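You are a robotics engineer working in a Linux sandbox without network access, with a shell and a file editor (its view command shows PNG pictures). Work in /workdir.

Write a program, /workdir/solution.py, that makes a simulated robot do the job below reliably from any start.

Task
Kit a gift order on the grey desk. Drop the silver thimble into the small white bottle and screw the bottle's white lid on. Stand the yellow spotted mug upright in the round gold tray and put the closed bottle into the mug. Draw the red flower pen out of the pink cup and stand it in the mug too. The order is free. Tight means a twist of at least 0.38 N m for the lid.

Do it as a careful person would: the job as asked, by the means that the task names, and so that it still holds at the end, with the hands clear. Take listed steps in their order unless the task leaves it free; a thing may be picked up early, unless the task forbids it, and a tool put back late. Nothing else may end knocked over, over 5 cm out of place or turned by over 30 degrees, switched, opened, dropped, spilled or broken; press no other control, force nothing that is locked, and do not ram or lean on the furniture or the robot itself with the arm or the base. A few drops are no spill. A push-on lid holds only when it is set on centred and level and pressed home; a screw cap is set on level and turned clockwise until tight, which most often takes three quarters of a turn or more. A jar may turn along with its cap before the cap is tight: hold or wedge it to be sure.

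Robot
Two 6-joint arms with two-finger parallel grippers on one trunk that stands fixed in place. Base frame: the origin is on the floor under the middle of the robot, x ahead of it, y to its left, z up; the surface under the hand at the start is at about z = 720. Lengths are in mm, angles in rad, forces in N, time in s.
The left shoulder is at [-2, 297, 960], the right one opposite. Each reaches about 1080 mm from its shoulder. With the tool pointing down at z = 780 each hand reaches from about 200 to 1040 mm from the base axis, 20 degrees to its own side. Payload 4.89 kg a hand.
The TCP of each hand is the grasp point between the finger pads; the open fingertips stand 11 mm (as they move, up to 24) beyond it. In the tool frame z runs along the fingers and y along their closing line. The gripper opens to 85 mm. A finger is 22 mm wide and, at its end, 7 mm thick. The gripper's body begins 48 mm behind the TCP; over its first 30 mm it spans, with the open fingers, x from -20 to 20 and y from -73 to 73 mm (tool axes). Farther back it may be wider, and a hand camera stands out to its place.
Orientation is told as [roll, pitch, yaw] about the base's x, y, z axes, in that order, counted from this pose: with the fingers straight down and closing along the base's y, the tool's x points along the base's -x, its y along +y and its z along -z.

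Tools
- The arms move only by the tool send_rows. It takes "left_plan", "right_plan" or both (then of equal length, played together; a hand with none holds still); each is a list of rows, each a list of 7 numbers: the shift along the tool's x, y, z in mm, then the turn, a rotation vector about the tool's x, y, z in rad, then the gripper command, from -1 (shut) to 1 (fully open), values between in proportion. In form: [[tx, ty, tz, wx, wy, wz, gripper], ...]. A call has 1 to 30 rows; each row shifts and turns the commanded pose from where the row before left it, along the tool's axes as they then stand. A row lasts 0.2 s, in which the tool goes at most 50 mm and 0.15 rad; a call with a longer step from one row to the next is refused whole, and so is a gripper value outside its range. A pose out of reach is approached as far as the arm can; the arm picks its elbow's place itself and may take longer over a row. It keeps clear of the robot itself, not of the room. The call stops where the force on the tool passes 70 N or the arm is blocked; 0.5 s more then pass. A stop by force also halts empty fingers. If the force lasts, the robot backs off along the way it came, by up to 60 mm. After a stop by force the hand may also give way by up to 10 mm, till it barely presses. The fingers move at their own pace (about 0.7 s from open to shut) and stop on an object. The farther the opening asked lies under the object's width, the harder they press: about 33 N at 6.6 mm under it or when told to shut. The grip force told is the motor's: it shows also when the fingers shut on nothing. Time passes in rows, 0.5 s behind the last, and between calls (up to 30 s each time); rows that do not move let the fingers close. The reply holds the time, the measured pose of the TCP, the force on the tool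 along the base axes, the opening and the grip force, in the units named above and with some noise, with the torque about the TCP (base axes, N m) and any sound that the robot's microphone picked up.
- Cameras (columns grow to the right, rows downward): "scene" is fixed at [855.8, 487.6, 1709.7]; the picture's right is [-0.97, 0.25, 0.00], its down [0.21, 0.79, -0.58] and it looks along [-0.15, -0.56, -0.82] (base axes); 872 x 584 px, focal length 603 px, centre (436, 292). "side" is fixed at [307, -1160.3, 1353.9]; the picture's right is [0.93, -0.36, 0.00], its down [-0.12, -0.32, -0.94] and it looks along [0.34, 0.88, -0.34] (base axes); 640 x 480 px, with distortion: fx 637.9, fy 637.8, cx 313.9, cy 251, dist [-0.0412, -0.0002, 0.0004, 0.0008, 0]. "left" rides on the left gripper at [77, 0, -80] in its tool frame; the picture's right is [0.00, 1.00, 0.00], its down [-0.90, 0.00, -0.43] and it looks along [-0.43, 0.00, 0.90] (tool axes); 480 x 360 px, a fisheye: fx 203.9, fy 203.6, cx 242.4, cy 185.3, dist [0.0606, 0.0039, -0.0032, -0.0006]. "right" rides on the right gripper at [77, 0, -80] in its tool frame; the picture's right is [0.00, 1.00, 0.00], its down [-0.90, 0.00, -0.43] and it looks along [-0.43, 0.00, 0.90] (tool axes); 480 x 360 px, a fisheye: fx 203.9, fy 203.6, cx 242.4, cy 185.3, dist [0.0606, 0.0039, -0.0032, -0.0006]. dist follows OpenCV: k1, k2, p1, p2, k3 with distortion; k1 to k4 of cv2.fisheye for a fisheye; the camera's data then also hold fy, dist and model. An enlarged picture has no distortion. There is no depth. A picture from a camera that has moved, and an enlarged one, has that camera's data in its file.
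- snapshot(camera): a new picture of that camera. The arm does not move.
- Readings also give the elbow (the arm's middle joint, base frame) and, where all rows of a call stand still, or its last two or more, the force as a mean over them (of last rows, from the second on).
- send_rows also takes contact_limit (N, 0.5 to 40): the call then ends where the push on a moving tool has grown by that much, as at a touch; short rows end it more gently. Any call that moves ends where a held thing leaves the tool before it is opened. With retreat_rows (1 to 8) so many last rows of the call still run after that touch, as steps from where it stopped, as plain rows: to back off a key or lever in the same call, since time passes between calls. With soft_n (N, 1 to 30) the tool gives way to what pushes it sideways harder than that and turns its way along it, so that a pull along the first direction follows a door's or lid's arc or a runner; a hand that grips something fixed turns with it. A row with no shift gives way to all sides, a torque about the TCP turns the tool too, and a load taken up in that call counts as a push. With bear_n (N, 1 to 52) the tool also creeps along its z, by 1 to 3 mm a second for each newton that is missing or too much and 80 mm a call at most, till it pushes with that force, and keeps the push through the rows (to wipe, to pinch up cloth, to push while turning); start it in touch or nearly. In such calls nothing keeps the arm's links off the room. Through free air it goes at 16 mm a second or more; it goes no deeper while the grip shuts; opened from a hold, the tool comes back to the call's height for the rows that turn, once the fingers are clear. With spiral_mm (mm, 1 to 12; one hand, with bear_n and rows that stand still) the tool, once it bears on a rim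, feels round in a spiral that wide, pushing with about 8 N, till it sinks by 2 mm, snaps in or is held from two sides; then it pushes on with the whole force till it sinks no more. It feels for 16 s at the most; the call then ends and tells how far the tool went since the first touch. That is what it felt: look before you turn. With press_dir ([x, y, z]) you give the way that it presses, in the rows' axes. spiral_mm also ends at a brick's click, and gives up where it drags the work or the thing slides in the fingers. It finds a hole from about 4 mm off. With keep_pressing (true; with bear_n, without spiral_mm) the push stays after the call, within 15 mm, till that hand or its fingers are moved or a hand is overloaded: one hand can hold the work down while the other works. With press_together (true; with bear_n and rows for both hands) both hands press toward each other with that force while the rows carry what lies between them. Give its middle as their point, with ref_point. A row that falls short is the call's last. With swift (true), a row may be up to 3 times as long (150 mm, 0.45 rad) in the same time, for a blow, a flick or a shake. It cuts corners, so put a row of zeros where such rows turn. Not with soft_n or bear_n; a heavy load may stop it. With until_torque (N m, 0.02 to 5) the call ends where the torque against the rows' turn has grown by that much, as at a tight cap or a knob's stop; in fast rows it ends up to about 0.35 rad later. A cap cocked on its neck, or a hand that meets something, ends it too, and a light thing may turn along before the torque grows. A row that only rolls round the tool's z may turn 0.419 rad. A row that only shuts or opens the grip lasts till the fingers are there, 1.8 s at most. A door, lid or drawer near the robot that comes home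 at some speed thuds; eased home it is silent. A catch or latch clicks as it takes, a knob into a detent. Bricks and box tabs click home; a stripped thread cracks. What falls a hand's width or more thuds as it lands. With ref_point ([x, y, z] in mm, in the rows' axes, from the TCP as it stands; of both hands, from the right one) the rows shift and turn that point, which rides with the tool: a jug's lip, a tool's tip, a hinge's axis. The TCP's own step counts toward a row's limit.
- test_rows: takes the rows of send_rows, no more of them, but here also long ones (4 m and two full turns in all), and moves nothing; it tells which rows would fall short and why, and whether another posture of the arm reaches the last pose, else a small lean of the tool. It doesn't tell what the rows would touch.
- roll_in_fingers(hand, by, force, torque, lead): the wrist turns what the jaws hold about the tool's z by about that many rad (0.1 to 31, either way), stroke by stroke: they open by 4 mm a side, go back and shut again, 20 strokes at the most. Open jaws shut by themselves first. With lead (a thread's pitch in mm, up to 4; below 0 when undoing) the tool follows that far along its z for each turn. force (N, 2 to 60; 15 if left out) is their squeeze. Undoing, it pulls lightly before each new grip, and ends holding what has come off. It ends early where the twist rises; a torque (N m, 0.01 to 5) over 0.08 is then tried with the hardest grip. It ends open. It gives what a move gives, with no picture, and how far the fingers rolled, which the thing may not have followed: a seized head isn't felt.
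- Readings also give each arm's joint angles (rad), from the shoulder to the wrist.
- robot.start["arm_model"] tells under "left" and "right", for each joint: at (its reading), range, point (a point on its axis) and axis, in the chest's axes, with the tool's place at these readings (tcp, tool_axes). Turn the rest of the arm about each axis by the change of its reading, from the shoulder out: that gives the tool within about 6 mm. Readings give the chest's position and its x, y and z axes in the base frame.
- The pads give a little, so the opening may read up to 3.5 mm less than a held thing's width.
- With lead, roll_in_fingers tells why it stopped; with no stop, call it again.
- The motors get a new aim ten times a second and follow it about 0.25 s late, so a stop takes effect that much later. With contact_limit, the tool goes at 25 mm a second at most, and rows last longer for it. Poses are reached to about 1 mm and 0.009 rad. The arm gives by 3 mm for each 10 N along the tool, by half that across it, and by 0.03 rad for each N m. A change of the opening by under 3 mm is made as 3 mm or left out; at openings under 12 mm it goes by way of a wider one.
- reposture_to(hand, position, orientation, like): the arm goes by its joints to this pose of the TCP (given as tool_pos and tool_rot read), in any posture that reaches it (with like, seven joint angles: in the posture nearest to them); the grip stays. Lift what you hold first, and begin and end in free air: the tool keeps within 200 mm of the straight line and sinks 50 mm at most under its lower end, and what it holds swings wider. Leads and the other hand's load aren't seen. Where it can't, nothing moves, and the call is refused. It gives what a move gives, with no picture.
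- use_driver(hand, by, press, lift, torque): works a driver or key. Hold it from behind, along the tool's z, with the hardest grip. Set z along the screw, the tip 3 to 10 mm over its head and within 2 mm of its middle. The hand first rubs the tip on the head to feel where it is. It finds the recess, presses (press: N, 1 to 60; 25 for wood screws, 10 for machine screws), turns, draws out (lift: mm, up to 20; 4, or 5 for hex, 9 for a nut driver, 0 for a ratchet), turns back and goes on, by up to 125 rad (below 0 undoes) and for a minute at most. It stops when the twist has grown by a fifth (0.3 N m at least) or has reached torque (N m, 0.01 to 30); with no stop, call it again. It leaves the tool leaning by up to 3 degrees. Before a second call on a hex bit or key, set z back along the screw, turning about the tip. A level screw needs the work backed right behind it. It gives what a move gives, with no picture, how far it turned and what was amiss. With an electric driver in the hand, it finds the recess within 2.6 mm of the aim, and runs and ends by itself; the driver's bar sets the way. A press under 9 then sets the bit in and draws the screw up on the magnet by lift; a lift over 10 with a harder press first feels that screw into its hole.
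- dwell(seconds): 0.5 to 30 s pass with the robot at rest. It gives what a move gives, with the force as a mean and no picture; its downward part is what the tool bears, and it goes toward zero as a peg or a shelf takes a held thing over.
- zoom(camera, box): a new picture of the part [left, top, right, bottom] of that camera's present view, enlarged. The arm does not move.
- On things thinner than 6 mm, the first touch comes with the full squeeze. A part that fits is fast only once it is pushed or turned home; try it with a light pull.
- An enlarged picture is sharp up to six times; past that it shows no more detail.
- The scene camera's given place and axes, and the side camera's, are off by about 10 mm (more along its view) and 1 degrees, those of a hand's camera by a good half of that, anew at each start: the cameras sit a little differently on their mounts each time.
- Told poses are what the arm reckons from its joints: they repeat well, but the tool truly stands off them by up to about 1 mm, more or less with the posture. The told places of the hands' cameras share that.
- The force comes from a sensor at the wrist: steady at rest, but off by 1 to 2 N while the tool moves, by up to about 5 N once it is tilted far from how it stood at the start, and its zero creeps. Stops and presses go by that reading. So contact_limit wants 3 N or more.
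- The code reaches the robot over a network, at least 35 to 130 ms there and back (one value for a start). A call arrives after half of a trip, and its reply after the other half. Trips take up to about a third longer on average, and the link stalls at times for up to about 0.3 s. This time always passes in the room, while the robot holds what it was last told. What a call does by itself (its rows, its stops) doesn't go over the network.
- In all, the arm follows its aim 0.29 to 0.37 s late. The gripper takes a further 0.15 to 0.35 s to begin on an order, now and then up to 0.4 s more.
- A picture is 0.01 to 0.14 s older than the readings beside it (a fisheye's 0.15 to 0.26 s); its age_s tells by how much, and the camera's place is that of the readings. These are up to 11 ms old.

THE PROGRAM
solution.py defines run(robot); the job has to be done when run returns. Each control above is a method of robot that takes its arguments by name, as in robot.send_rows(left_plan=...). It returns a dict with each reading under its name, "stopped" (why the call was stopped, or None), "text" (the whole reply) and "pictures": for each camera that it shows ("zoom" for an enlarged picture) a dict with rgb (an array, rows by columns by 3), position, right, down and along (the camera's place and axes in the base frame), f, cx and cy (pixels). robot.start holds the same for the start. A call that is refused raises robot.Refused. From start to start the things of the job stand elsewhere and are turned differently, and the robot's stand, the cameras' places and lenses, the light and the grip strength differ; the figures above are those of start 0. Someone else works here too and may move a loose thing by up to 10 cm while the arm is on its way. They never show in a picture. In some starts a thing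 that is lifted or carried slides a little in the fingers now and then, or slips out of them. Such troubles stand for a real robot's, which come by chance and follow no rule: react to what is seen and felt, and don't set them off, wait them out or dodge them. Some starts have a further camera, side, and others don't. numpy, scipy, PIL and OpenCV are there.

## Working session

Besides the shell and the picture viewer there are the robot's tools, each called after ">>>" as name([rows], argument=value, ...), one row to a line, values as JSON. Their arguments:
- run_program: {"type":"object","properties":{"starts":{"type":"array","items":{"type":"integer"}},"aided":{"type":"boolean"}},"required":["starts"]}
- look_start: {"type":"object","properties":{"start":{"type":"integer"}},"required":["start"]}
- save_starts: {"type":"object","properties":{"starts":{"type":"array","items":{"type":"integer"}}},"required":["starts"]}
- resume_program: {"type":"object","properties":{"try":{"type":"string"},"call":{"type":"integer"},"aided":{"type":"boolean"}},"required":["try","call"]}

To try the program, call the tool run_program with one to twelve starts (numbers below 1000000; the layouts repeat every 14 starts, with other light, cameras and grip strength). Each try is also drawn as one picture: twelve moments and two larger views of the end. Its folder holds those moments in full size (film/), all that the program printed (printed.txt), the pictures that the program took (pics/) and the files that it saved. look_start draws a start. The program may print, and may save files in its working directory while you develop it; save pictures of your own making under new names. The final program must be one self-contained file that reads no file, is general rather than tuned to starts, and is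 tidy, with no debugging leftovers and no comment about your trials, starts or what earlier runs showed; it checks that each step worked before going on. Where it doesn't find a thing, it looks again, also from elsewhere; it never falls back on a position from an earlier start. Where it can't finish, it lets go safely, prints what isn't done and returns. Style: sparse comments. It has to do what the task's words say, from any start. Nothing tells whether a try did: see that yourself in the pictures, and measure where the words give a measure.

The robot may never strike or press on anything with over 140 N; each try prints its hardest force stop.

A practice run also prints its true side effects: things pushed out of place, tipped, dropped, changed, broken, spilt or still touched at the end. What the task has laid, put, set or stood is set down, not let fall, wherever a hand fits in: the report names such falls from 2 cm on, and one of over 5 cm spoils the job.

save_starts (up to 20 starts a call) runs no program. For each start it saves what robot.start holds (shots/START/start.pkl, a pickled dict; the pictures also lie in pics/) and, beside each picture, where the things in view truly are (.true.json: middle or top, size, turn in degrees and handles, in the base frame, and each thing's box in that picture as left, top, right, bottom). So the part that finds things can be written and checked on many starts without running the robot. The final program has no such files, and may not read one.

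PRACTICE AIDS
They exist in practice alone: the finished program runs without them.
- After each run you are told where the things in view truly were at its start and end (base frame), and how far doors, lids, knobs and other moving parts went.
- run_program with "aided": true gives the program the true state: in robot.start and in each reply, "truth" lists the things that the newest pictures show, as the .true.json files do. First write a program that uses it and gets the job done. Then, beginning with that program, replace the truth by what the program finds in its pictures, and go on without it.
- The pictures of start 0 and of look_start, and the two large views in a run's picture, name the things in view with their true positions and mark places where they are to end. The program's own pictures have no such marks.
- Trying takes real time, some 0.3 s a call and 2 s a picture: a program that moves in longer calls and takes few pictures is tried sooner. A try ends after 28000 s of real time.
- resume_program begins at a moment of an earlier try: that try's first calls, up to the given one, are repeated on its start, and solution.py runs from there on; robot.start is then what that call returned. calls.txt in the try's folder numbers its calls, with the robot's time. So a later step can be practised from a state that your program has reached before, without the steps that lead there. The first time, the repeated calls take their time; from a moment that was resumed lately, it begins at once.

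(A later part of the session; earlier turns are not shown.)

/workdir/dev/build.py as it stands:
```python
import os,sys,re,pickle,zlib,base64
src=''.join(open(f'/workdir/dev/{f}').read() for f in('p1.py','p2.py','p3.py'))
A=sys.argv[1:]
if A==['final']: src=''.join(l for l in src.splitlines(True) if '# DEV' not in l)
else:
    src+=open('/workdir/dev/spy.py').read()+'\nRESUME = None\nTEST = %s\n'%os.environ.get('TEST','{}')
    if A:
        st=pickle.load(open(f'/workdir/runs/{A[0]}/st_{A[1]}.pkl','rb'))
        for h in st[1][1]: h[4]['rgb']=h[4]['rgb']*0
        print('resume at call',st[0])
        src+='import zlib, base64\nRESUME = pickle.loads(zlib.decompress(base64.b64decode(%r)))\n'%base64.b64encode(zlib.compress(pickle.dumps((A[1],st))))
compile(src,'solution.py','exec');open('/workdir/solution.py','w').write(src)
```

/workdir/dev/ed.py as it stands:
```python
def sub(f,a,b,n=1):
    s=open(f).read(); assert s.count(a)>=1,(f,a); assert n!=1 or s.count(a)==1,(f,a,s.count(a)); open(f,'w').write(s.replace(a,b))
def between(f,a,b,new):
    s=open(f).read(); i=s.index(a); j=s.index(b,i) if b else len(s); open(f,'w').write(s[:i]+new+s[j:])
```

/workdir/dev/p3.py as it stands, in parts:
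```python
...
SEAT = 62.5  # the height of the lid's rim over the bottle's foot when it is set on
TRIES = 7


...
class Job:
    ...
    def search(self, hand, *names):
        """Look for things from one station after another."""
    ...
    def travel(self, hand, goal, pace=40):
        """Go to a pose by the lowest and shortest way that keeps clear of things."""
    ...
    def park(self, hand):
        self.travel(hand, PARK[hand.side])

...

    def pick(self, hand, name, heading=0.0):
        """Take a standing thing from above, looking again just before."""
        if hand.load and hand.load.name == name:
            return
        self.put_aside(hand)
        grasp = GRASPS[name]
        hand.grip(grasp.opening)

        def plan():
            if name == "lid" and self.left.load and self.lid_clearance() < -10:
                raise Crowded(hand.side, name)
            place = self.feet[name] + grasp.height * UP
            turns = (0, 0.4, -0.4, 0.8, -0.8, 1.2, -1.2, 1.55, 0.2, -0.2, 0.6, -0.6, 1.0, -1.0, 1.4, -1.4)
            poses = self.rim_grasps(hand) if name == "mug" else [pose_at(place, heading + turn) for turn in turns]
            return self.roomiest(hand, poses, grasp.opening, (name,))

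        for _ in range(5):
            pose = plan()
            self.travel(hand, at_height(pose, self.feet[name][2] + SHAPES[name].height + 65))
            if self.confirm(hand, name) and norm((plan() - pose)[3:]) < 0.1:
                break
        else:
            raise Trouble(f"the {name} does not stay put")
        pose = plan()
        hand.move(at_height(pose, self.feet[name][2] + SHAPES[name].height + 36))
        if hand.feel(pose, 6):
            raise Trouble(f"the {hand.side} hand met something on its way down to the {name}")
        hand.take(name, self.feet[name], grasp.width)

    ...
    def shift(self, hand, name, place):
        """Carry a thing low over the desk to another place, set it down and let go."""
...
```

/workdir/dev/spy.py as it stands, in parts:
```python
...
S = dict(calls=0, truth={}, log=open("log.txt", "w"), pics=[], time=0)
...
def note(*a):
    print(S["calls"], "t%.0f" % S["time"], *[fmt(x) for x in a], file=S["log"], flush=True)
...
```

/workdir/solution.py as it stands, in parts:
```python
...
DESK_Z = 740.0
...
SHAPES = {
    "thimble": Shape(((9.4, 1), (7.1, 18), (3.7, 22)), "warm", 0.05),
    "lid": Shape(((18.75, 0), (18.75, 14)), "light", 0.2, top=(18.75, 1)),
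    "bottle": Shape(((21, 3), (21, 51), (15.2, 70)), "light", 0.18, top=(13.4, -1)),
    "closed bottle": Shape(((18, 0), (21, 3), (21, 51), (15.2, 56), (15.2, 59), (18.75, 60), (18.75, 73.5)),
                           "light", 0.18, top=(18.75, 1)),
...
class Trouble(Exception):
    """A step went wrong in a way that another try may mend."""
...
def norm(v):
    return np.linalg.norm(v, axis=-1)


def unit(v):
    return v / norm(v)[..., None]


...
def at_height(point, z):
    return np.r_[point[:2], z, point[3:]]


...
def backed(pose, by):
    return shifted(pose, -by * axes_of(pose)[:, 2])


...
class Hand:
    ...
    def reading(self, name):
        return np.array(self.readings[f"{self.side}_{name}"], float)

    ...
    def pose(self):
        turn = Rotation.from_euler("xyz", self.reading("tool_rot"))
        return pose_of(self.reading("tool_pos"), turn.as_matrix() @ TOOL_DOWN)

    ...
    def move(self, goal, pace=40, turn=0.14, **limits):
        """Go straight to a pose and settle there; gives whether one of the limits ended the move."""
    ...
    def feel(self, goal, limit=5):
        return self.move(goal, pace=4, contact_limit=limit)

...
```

View /workdir/dev/f91.png

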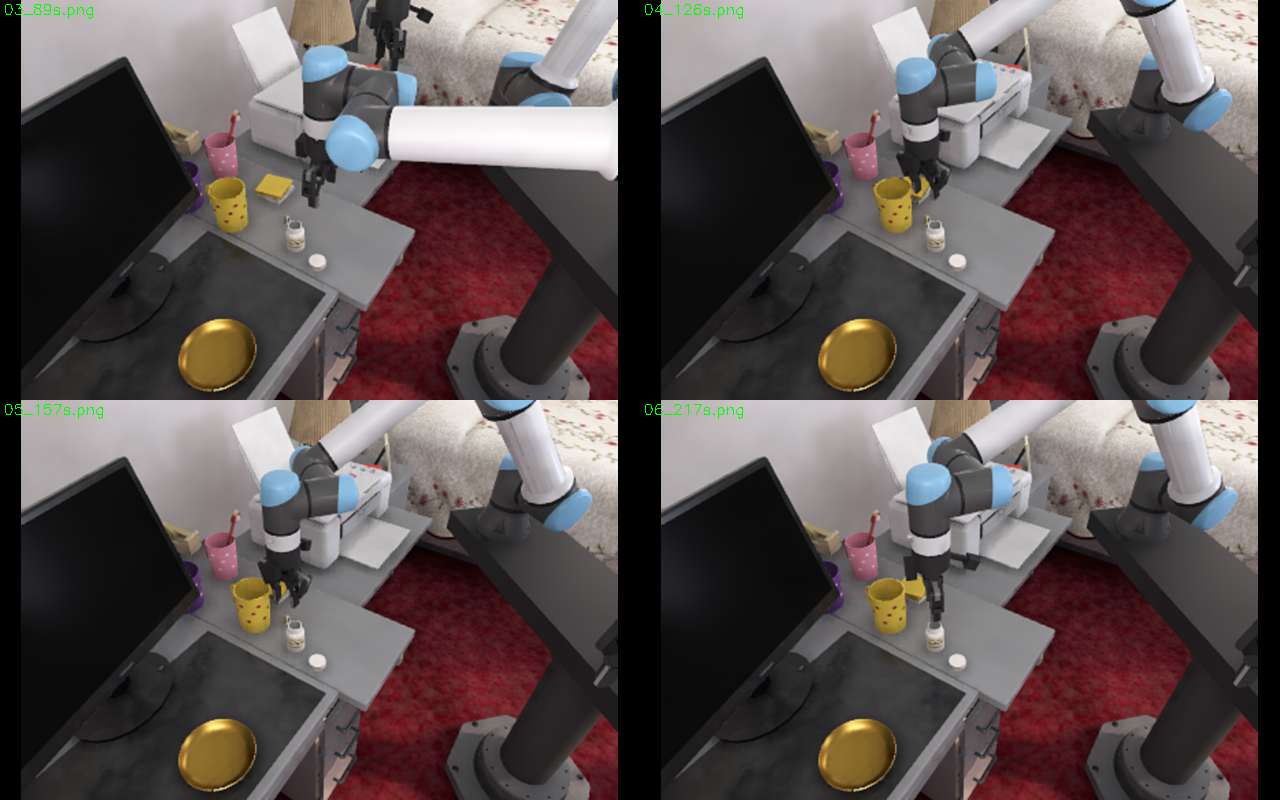

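```bash
cd /workdir/dev; grep -n "def pick" -A34 p3.py | grep DEV; python3 - <<'E'
from ed import *
sub('p3.py','''    def pick(self, hand, name, heading=0.0):
''','''    def descend(self, hand, pose):
        """Feel the way down to a pose. After a touch, back off and see where the tall things stand now."""
        if not hand.feel(pose, 6):
            return
        hand.move(backed(hand.pose, 110), pace=15)
        if hand is self.right:
            tall = ("mug",) if self.left.load else ("mug", "bottle", "closed bottle")
            self.search(hand, *(name for name in tall if name in self.feet))
        raise Trouble(f"the {hand.side} hand met something on its way down")

    def pick(self, hand, name, heading=0.0):
''')
sub('p3.py','''            pose = plan()
            self.travel(hand, at_height(pose, self.feet[name][2] + SHAPES[name].height + 65))
''','''            pose, top = plan(), self.feet[name][2] + SHAPES[name].height
            self.travel(hand, at_height(pose, max(top + 65, OVER_MUG)))
            if top + 65 < OVER_MUG:
                self.descend(hand, at_height(pose, top + 65))
''')
sub('p3.py','''        hand.move(at_height(pose, self.feet[name][2] + SHAPES[name].height + 36))
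        if hand.feel(pose, 6):
            raise Trouble(f"the {hand.side} hand met something on its way down to the {name}")
''','''        self.descend(hand, at_height(pose, top + 36))
        self.descend(hand, pose)
''')
sub('p3.py','''TRIES = 7
''','''OVER_MUG = DESK_Z + 135  # a TCP height at which the fingers clear the mug, wherever it stands
TRIES = 7
''')
E
cat > mugnear.py <<'E'
import os
os.system('python3 build.py')
open('/workdir/solution.py','a').write('''
_survey = Job.survey
def survey(job):
    _survey(job)
    old, handle, t = job.feet["mug"].copy(), job.handle, job.feet["thimble"]
    d = max(S["rng"].uniform(58, 84), norm(old - t) - 100)
    job.shift(job.right, "mug", t + d * unit(old - t)); note("TEST mug at", d)
    job.park(job.right); job.feet["mug"], job.handle = old, handle
Job.survey = survey
_play = Hand.play
def play(self, rows, **k):
    r = _play(self, rows, **k)
    if r and k.get("contact_limit") == 6: note("TEST touch", self.side, self.pose[:3], self.reading("contact_force"))
    return r
Hand.play = play
''')
E
python3 mugnear.py; grep -c "def descend" ../solution.py
```

```text
359-        note("down", name, touched, foot - z * UP)  # DEV
1
```

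>>> run_program(starts=[1001,1015,1029,1000], aided=true)

```text
start 1001: the program ran to its end; ended at 669 s after 393 calls; force stops 0; side effects: none; picture: runs/064_start1001/film.png
truly, at the start (base frame, mm): thimble middle [750.0, -218.0, 751.0], turned -69.0 degrees; calcium bottle middle [745.0, -135.0, 775.0], turned 169.0 degrees; mug middle [895.0, -258.0, 795.0], turned -45.0 degrees; coin dish middle [931.0, 107.0, 752.0], turned 129.0 degrees; flower pen middle [874.0, -458.0, 830.0], turned -22.0 degrees; scanner lid middle [577.0, -637.0, 880.0], turned to -0.0 degrees (shut 0.0, open 65.0); printer ink door middle [456.0, -569.0, 813.0], turned to -0.0 degrees (shut 0.0, open 85.0); ink cartridge middle [488.0, -601.0, 804.0], turned -135.0 degrees; printer middle [548.0, -661.0, 854.0], turned -135.0 degrees; printer power key middle [374.0, -730.0, 872.0], slid to -0.0 (shut 0.0, open 2.0); printer copy key middle [398.0, -754.0, 872.0], slid to -0.0 (shut 0.0, open 2.0); memo pad middle [767.0, -342.0, 758.0], turned -33.0 degrees; memo pad middle [764.0, -339.0, 746.0], turned -45.0 degrees; printer scan key middle [423.0, -779.0, 872.0], slid to -0.0 (shut 0.0, open 2.0)
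truly, at the end (base frame, mm): thimble middle [923.0, 121.0, 765.0], turned -83.0 degrees; calcium bottle middle [926.0, 118.0, 785.0], turned 162.0 degrees; mug middle [938.0, 98.0, 801.0], turned -49.0 degrees; coin dish middle [931.0, 107.0, 752.0], turned 129.0 degrees; flower pen middle [948.0, 98.0, 837.0], turned 67.0 degrees; printer ink door middle [456.0, -569.0, 813.0], turned to -0.0 degrees (shut 0.0, open 85.0); scanner lid middle [577.0, -637.0, 880.0], turned to -0.0 degrees (shut 0.0, open 65.0); ink cartridge middle [488.0, -601.0, 804.0], turned -135.0 degrees; printer power key middle [374.0, -730.0, 872.0], slid to -0.0 (shut 0.0, open 2.0); printer middle [548.0, -661.0, 854.0], turned -135.0 degrees; printer copy key middle [398.0, -754.0, 872.0], slid to -0.0 (shut 0.0, open 2.0); memo pad middle [767.0, -342.0, 758.0], turned -33.0 degrees; memo pad middle [764.0, -339.0, 746.0], turned -45.0 degrees; printer scan key middle [423.0, -779.0, 872.0], slid to -0.0 (shut 0.0, open 2.0)
truly, parts that move: scanner lid turns from 0 (shut) to 65 (open) degrees: -0 at the start, -0 to -0 on the way, -0 at the end; printer ink door turns from 0 (shut) to 85 (open) degrees: -0 at the start, -0 to -0 on the way, -0 at the end; printer power key slides from 0 (shut) to 2 (open) mm: -0 at the start, -0 to -0 on the way, -0 at the end; printer copy key slides from 0 (shut) to 2 (open) mm: -0 at the start, -0 to -0 on the way, -0 at the end; printer scan key slides from 0 (shut) to 2 (open) mm: -0 at the start, -0 to -0 on the way, -0 at the end; monitor power key slides from 0 (shut) to 2 (open) mm: -0 at the start, -0 to -0 on the way, -0 at the end; top desk drawer slides from 0 (shut) to 336 (open) mm: 0 at the start, 0 to 0 on the way, 0 at the end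; keyboard tray slides from 0 (shut) to 250 (open) mm: 0 at the start, 0 to 0 on the way, 0 at the end
The gift order is kitted.

start 1015: the program ran to its end; ended at 669 s after 403 calls; force stops 0; side effects: none; picture: runs/064_start1015/film.png
truly, at the start (base frame, mm): thimble middle [750.0, -218.0, 751.0], turned -69.0 degrees; calcium bottle middle [745.0, -135.0, 775.0], turned 169.0 degrees; mug middle [895.0, -259.0, 795.0], turned -45.0 degrees; coin dish middle [931.0, 107.0, 752.0], turned 129.0 degrees; flower pen middle [873.0, -459.0, 830.0], turned -22.0 degrees; scanner lid middle [577.0, -637.0, 880.0], turned to -0.0 degrees (shut 0.0, open 65.0); printer ink door middle [456.0, -569.0, 813.0], turned to -0.0 degrees (shut 0.0, open 85.0); ink cartridge middle [488.0, -601.0, 804.0], turned -135.0 degrees; printer middle [548.0, -661.0, 854.0], turned -135.0 degrees
truly, at the end (base frame, mm): thimble middle [929.0, 120.0, 765.0], turned -74.0 degrees; calcium bottle middle [929.0, 114.0, 785.0], turned 153.0 degrees; mug middle [938.0, 97.0, 801.0], turned -51.0 degrees; coin dish middle [931.0, 107.0, 752.0], turned 129.0 degrees; flower pen middle [945.0, 91.0, 838.0], turned 58.0 degrees; printer ink door middle [456.0, -569.0, 813.0], turned to -0.0 degrees (shut 0.0, open 85.0); scanner lid middle [577.0, -637.0, 880.0], turned to -0.0 degrees (shut 0.0, open 65.0); ink cartridge middle [488.0, -601.0, 804.0], turned -135.0 degrees; printer power key middle [373.0, -730.0, 872.0], slid to -0.0 (shut 0.0, open 2.0); printer middle [548.0, -661.0, 854.0], turned -135.0 degrees; printer copy key middle [398.0, -754.0, 872.0], slid to -0.0 (shut 0.0, open 2.0); memo pad middle [767.0, -342.0, 758.0], turned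 -33.0 degrees; memo pad middle [764.0, -339.0, 746.0], turned -45.0 degrees; printer scan key middle [423.0, -779.0, 872.0], slid to -0.0 (shut 0.0, open 2.0)
truly, parts that move: scanner lid turns from 0 (shut) to 65 (open) degrees: -0 at the start, -0 to -0 on the way, -0 at the end; printer ink door turns from 0 (shut) to 85 (open) degrees: -0 at the start, -0 to -0 on the way, -0 at the end; monitor power key slides from 0 (shut) to 2 (open) mm: -0 at the start, -0 to -0 on the way, -0 at the end; printer power key slides from 0 (shut) to 2 (open) mm: -0 at the start, -0 to -0 on the way, -0 at the end; printer copy key slides from 0 (shut) to 2 (open) mm: -0 at the start, -0 to -0 on the way, -0 at the end; printer scan key slides from 0 (shut) to 2 (open) mm: -0 at the start, -0 to -0 on the way, -0 at the end; top desk drawer slides from 0 (shut) to 336 (open) mm: 0 at the start, 0 to 0 on the way, 0 at the end; keyboard tray slides from 0 (shut) to 250 (open) mm: 0 at the start, 0 to 0 on the way, 0 at the end
Trouble: the right hand met something on its way down.
The gift order is kitted.

start 1029: the program ran to its end; ended at 771 s after 472 calls; force stops 0; side effects: none; picture: runs/064_start1029/film.png
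truly, at the start (base frame, mm): thimble middle [750.0, -218.0, 751.0], turned -69.0 degrees; calcium bottle middle [745.0, -135.0, 775.0], turned 169.0 degrees; mug middle [895.0, -259.0, 795.0], turned -45.0 degrees; coin dish middle [931.0, 107.0, 752.0], turned 129.0 degrees; flower pen middle [873.0, -459.0, 830.0], turned -22.0 degrees; lid middle [707.0, -71.0, 747.0], turned -45.0 degrees; scanner lid middle [577.0, -637.0, 880.0], turned to -0.0 degrees (shut 0.0, open 65.0); printer ink door middle [456.0, -569.0, 813.0], turned to -0.0 degrees (shut 0.0, open 85.0)
truly, at the end (base frame, mm): thimble middle [934.0, 114.0, 765.0], turned -76.0 degrees; calcium bottle middle [931.0, 111.0, 785.0], turned 158.0 degrees; mug middle [941.0, 95.0, 801.0], turned -49.0 degrees; coin dish middle [931.0, 107.0, 752.0], turned 129.0 degrees; flower pen middle [948.0, 86.0, 839.0], turned 60.0 degrees; printer ink door middle [456.0, -569.0, 813.0], turned to -0.0 degrees (shut 0.0, open 85.0); scanner lid middle [577.0, -637.0, 880.0], turned to -0.0 degrees (shut 0.0, open 65.0); ink cartridge middle [488.0, -601.0, 804.0], turned -135.0 degrees; printer power key middle [373.0, -730.0, 872.0], slid to -0.0 (shut 0.0, open 2.0); printer middle [548.0, -661.0, 854.0], turned -135.0 degrees; printer copy key middle [398.0, -754.0, 872.0], slid to -0.0 (shut 0.0, open 2.0); memo pad middle [767.0, -342.0, 758.0], turned -33.0 degrees; memo pad middle [764.0, -339.0, 746.0], turned -45.0 degrees; printer scan key middle [423.0, -779.0, 872.0], slid to -0.0 (shut 0.0, open 2.0)
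truly, parts that move: scanner lid turns from 0 (shut) to 65 (open) degrees: -0 at the start, -0 to -0 on the way, -0 at the end; printer ink door turns from 0 (shut) to 85 (open) degrees: -0 at the start, -0 to -0 on the way, -0 at the end; printer power key slides from 0 (shut) to 2 (open) mm: -0 at the start, -0 to -0 on the way, -0 at the end; printer copy key slides from 0 (shut) to 2 (open) mm: -0 at the start, -0 to -0 on the way, -0 at the end; printer scan key slides from 0 (shut) to 2 (open) mm: -0 at the start, -0 to -0 on the way, -0 at the end; monitor power key slides from 0 (shut) to 2 (open) mm: -0 at the start, -0 to -0 on the way, -0 at the end; top desk drawer slides from 0 (shut) to 336 (open) mm: 0 at the start, 0 to 0 on the way, 0 at the end; keyboard tray slides from 0 (shut) to 250 (open) mm: 0 at the start, 0 to 0 on the way, 0 at the end
Trouble: the right hand met something on its way down.
Trouble: no room for the right hand at the thimble.
Trouble: no room for the right hand at the thimble.
The gift order is kitted.

start 1000: the program ran to its end; ended at 646 s after 400 calls; force stops 0; side effects: none; picture: runs/064_start1000/film.png
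truly, at the start (base frame, mm): thimble middle [785.0, -141.0, 751.0], turned 17.0 degrees; calcium bottle middle [513.0, -129.0, 775.0], turned -93.0 degrees; mug middle [895.0, -258.0, 795.0], turned -45.0 degrees; coin dish middle [928.0, 74.0, 752.0], turned -133.0 degrees; flower pen middle [874.0, -458.0, 830.0], turned -22.0 degrees; scanner lid middle [577.0, -637.0, 880.0], turned to -0.0 degrees (shut 0.0, open 65.0); printer ink door middle [456.0, -569.0, 813.0], turned to -0.0 degrees (shut 0.0, open 85.0); ink cartridge middle [488.0, -601.0, 804.0], turned -135.0 degrees; memo pad middle [767.0, -342.0, 758.0], turned -33.0 degrees; memo pad middle [764.0, -339.0, 746.0], turned -45.0 degrees; printer middle [548.0, -661.0, 854.0], turned -135.0 degrees; pen cup middle [902.0, -463.0, 795.0], turned -45.0 degrees; printer power key middle [374.0, -730.0, 872.0], slid to -0.0 (shut 0.0, open 2.0); printer copy key middle [398.0, -754.0, 872.0], slid to -0.0 (shut 0.0, open 2.0)
truly, at the end (base frame, mm): thimble middle [927.0, 79.0, 765.0], turned 13.0 degrees; calcium bottle middle [926.0, 81.0, 785.0], turned -95.0 degrees; mug middle [936.0, 65.0, 801.0], turned -48.0 degrees; coin dish middle [928.0, 74.0, 752.0], turned -133.0 degrees; flower pen middle [942.0, 55.0, 839.0], turned 55.0 degrees; printer ink door middle [456.0, -569.0, 813.0], turned to -0.0 degrees (shut 0.0, open 85.0); scanner lid middle [577.0, -637.0, 880.0], turned to -0.0 degrees (shut 0.0, open 65.0); ink cartridge middle [488.0, -601.0, 804.0], turned -135.0 degrees; printer power key middle [374.0, -730.0, 872.0], slid to -0.0 (shut 0.0, open 2.0); printer middle [548.0, -661.0, 854.0], turned -135.0 degrees; printer copy key middle [398.0, -754.0, 872.0], slid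 to -0.0 (shut 0.0, open 2.0); memo pad middle [767.0, -342.0, 758.0], turned -33.0 degrees; memo pad middle [764.0, -339.0, 746.0], turned -45.0 degrees; printer scan key middle [423.0, -779.0, 872.0], slid to -0.0 (shut 0.0, open 2.0)
truly, parts that move: scanner lid turns from 0 (shut) to 65 (open) degrees: -0 at the start, -0 to -0 on the way, -0 at the end; printer ink door turns from 0 (shut) to 85 (open) degrees: -0 at the start, -0 to -0 on the way, -0 at the end; printer power key slides from 0 (shut) to 2 (open) mm: -0 at the start, -0 to -0 on the way, -0 at the end; printer copy key slides from 0 (shut) to 2 (open) mm: -0 at the start, -0 to -0 on the way, -0 at the end; printer scan key slides from 0 (shut) to 2 (open) mm: -0 at the start, -0 to -0 on the way, -0 at the end; monitor power key slides from 0 (shut) to 2 (open) mm: -0 at the start, -0 to -0 on the way, -0 at the end; top desk drawer slides from 0 (shut) to 336 (open) mm: 0 at the start, 0 to 0 on the way, 0 at the end; keyboard tray slides from 0 (shut) to 250 (open) mm: 0 at the start, 0 to 0 on the way, 0 at the end
The gift order is kitted.
```

```bash
cd /workdir/dev; python3 dg.py 064 "TEST" 110; python3 build.py final; python3 unused.py; awk 'length>120' /workdir/solution.py | wc -l; grep -n "DEV\|note(\|TEST\|open(\|truth" /workdir/solution.py; cp /workdir/solution.py final_v5.py; for f in p1 p2 p3; do cp $f.py $f.v5; done
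```

```text
== 064_start1000
  survey 92 t138 TEST mug at 81.57
== 064_start1001
  survey 92 t146 TEST mug at 62.92
== 064_start1015
  survey 99 t151 TEST mug at 73.11
  drop_thim 106 t168 TEST touch right [749.7 -218.8 833.4] [-0.70 0.30 0.10]
== 064_start1029
  survey 96 t145 TEST mug at 61.34
  drop_thim 107 t164 TEST touch right [750.4 -217.8 872.3] [-1.0 0.9 2.5]
unused run
undefined set()
0
```

```bash
cd /workdir/dev; python3 dg.py 064 "moved (mug|thimble|calc)" 120 | grep -v "stand_\|serve_\|check_\|screw\|stage" | cut -c1-125 | grep -v "seat_lid.*thimble"
```

```text
== 064_start1000
  survey 92 t138    moved mug (895 -258 795) (851 -213 795) 0
  drop_thim 113 t176    moved thimble (785 -141 751) (513 -129 884) 0
  drop_thim 119 t184    moved thimble (513 -129 884) (513 -129 816) 0
  drop_thim 126 t195    moved thimble (513 -129 816) (513 -132 755) 0
  seat_lid 146 t227    moved calcium bottle (513 -129 775) (592 -172 775) 0
== 064_start1001
  survey 92 t146    moved mug (895 -258 795) (822 -243 795) 0
  drop_thim 103 t166    moved mug (822 -243 795) (891 -271 795) 0
  drop_thim 114 t185    moved thimble (750 -218 751) (745 -134 883) 0
  drop_thim 119 t192    moved thimble (745 -134 883) (745 -135 816) 0
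  drop_thim 126 t203    moved thimble (745 -135 816) (741 -133 755) 0
  seat_lid 147 t239    moved calcium bottle (745 -135 775) (588 -173 775) 0
== 064_start1015
  survey 99 t151    moved mug (895 -259 795) (832 -246 795) 0
  drop_thim 130 t204    moved thimble (750 -218 751) (746 -135 883) 0
  drop_thim 135 t211    moved thimble (746 -135 883) (744 -134 817) 0
  drop_thim 143 t224    moved thimble (744 -134 817) (743 -131 755) 0
  seat_lid 162 t256    moved calcium bottle (745 -135 775) (591 -173 775) 0
== 064_start1029
  survey 96 t145    moved mug (895 -259 795) (821 -243 795) 0
  drop_thim 135 t206    moved calcium bottle (745 -135 775) (591 -174 775) 0
  drop_thim 157 t242    moved mug (821 -243 795) (666 -272 795) 0
  drop_thim 173 t272    moved thimble (750 -218 751) (592 -174 883) 0
  drop_thim 179 t280    moved thimble (592 -174 883) (591 -174 817) 0
  drop_thim 185 t291    moved thimble (591 -174 817) (593 -171 755) 0
  seat_lid 208 t327    moved mug (666 -272 795) (895 -259 795) 0
```

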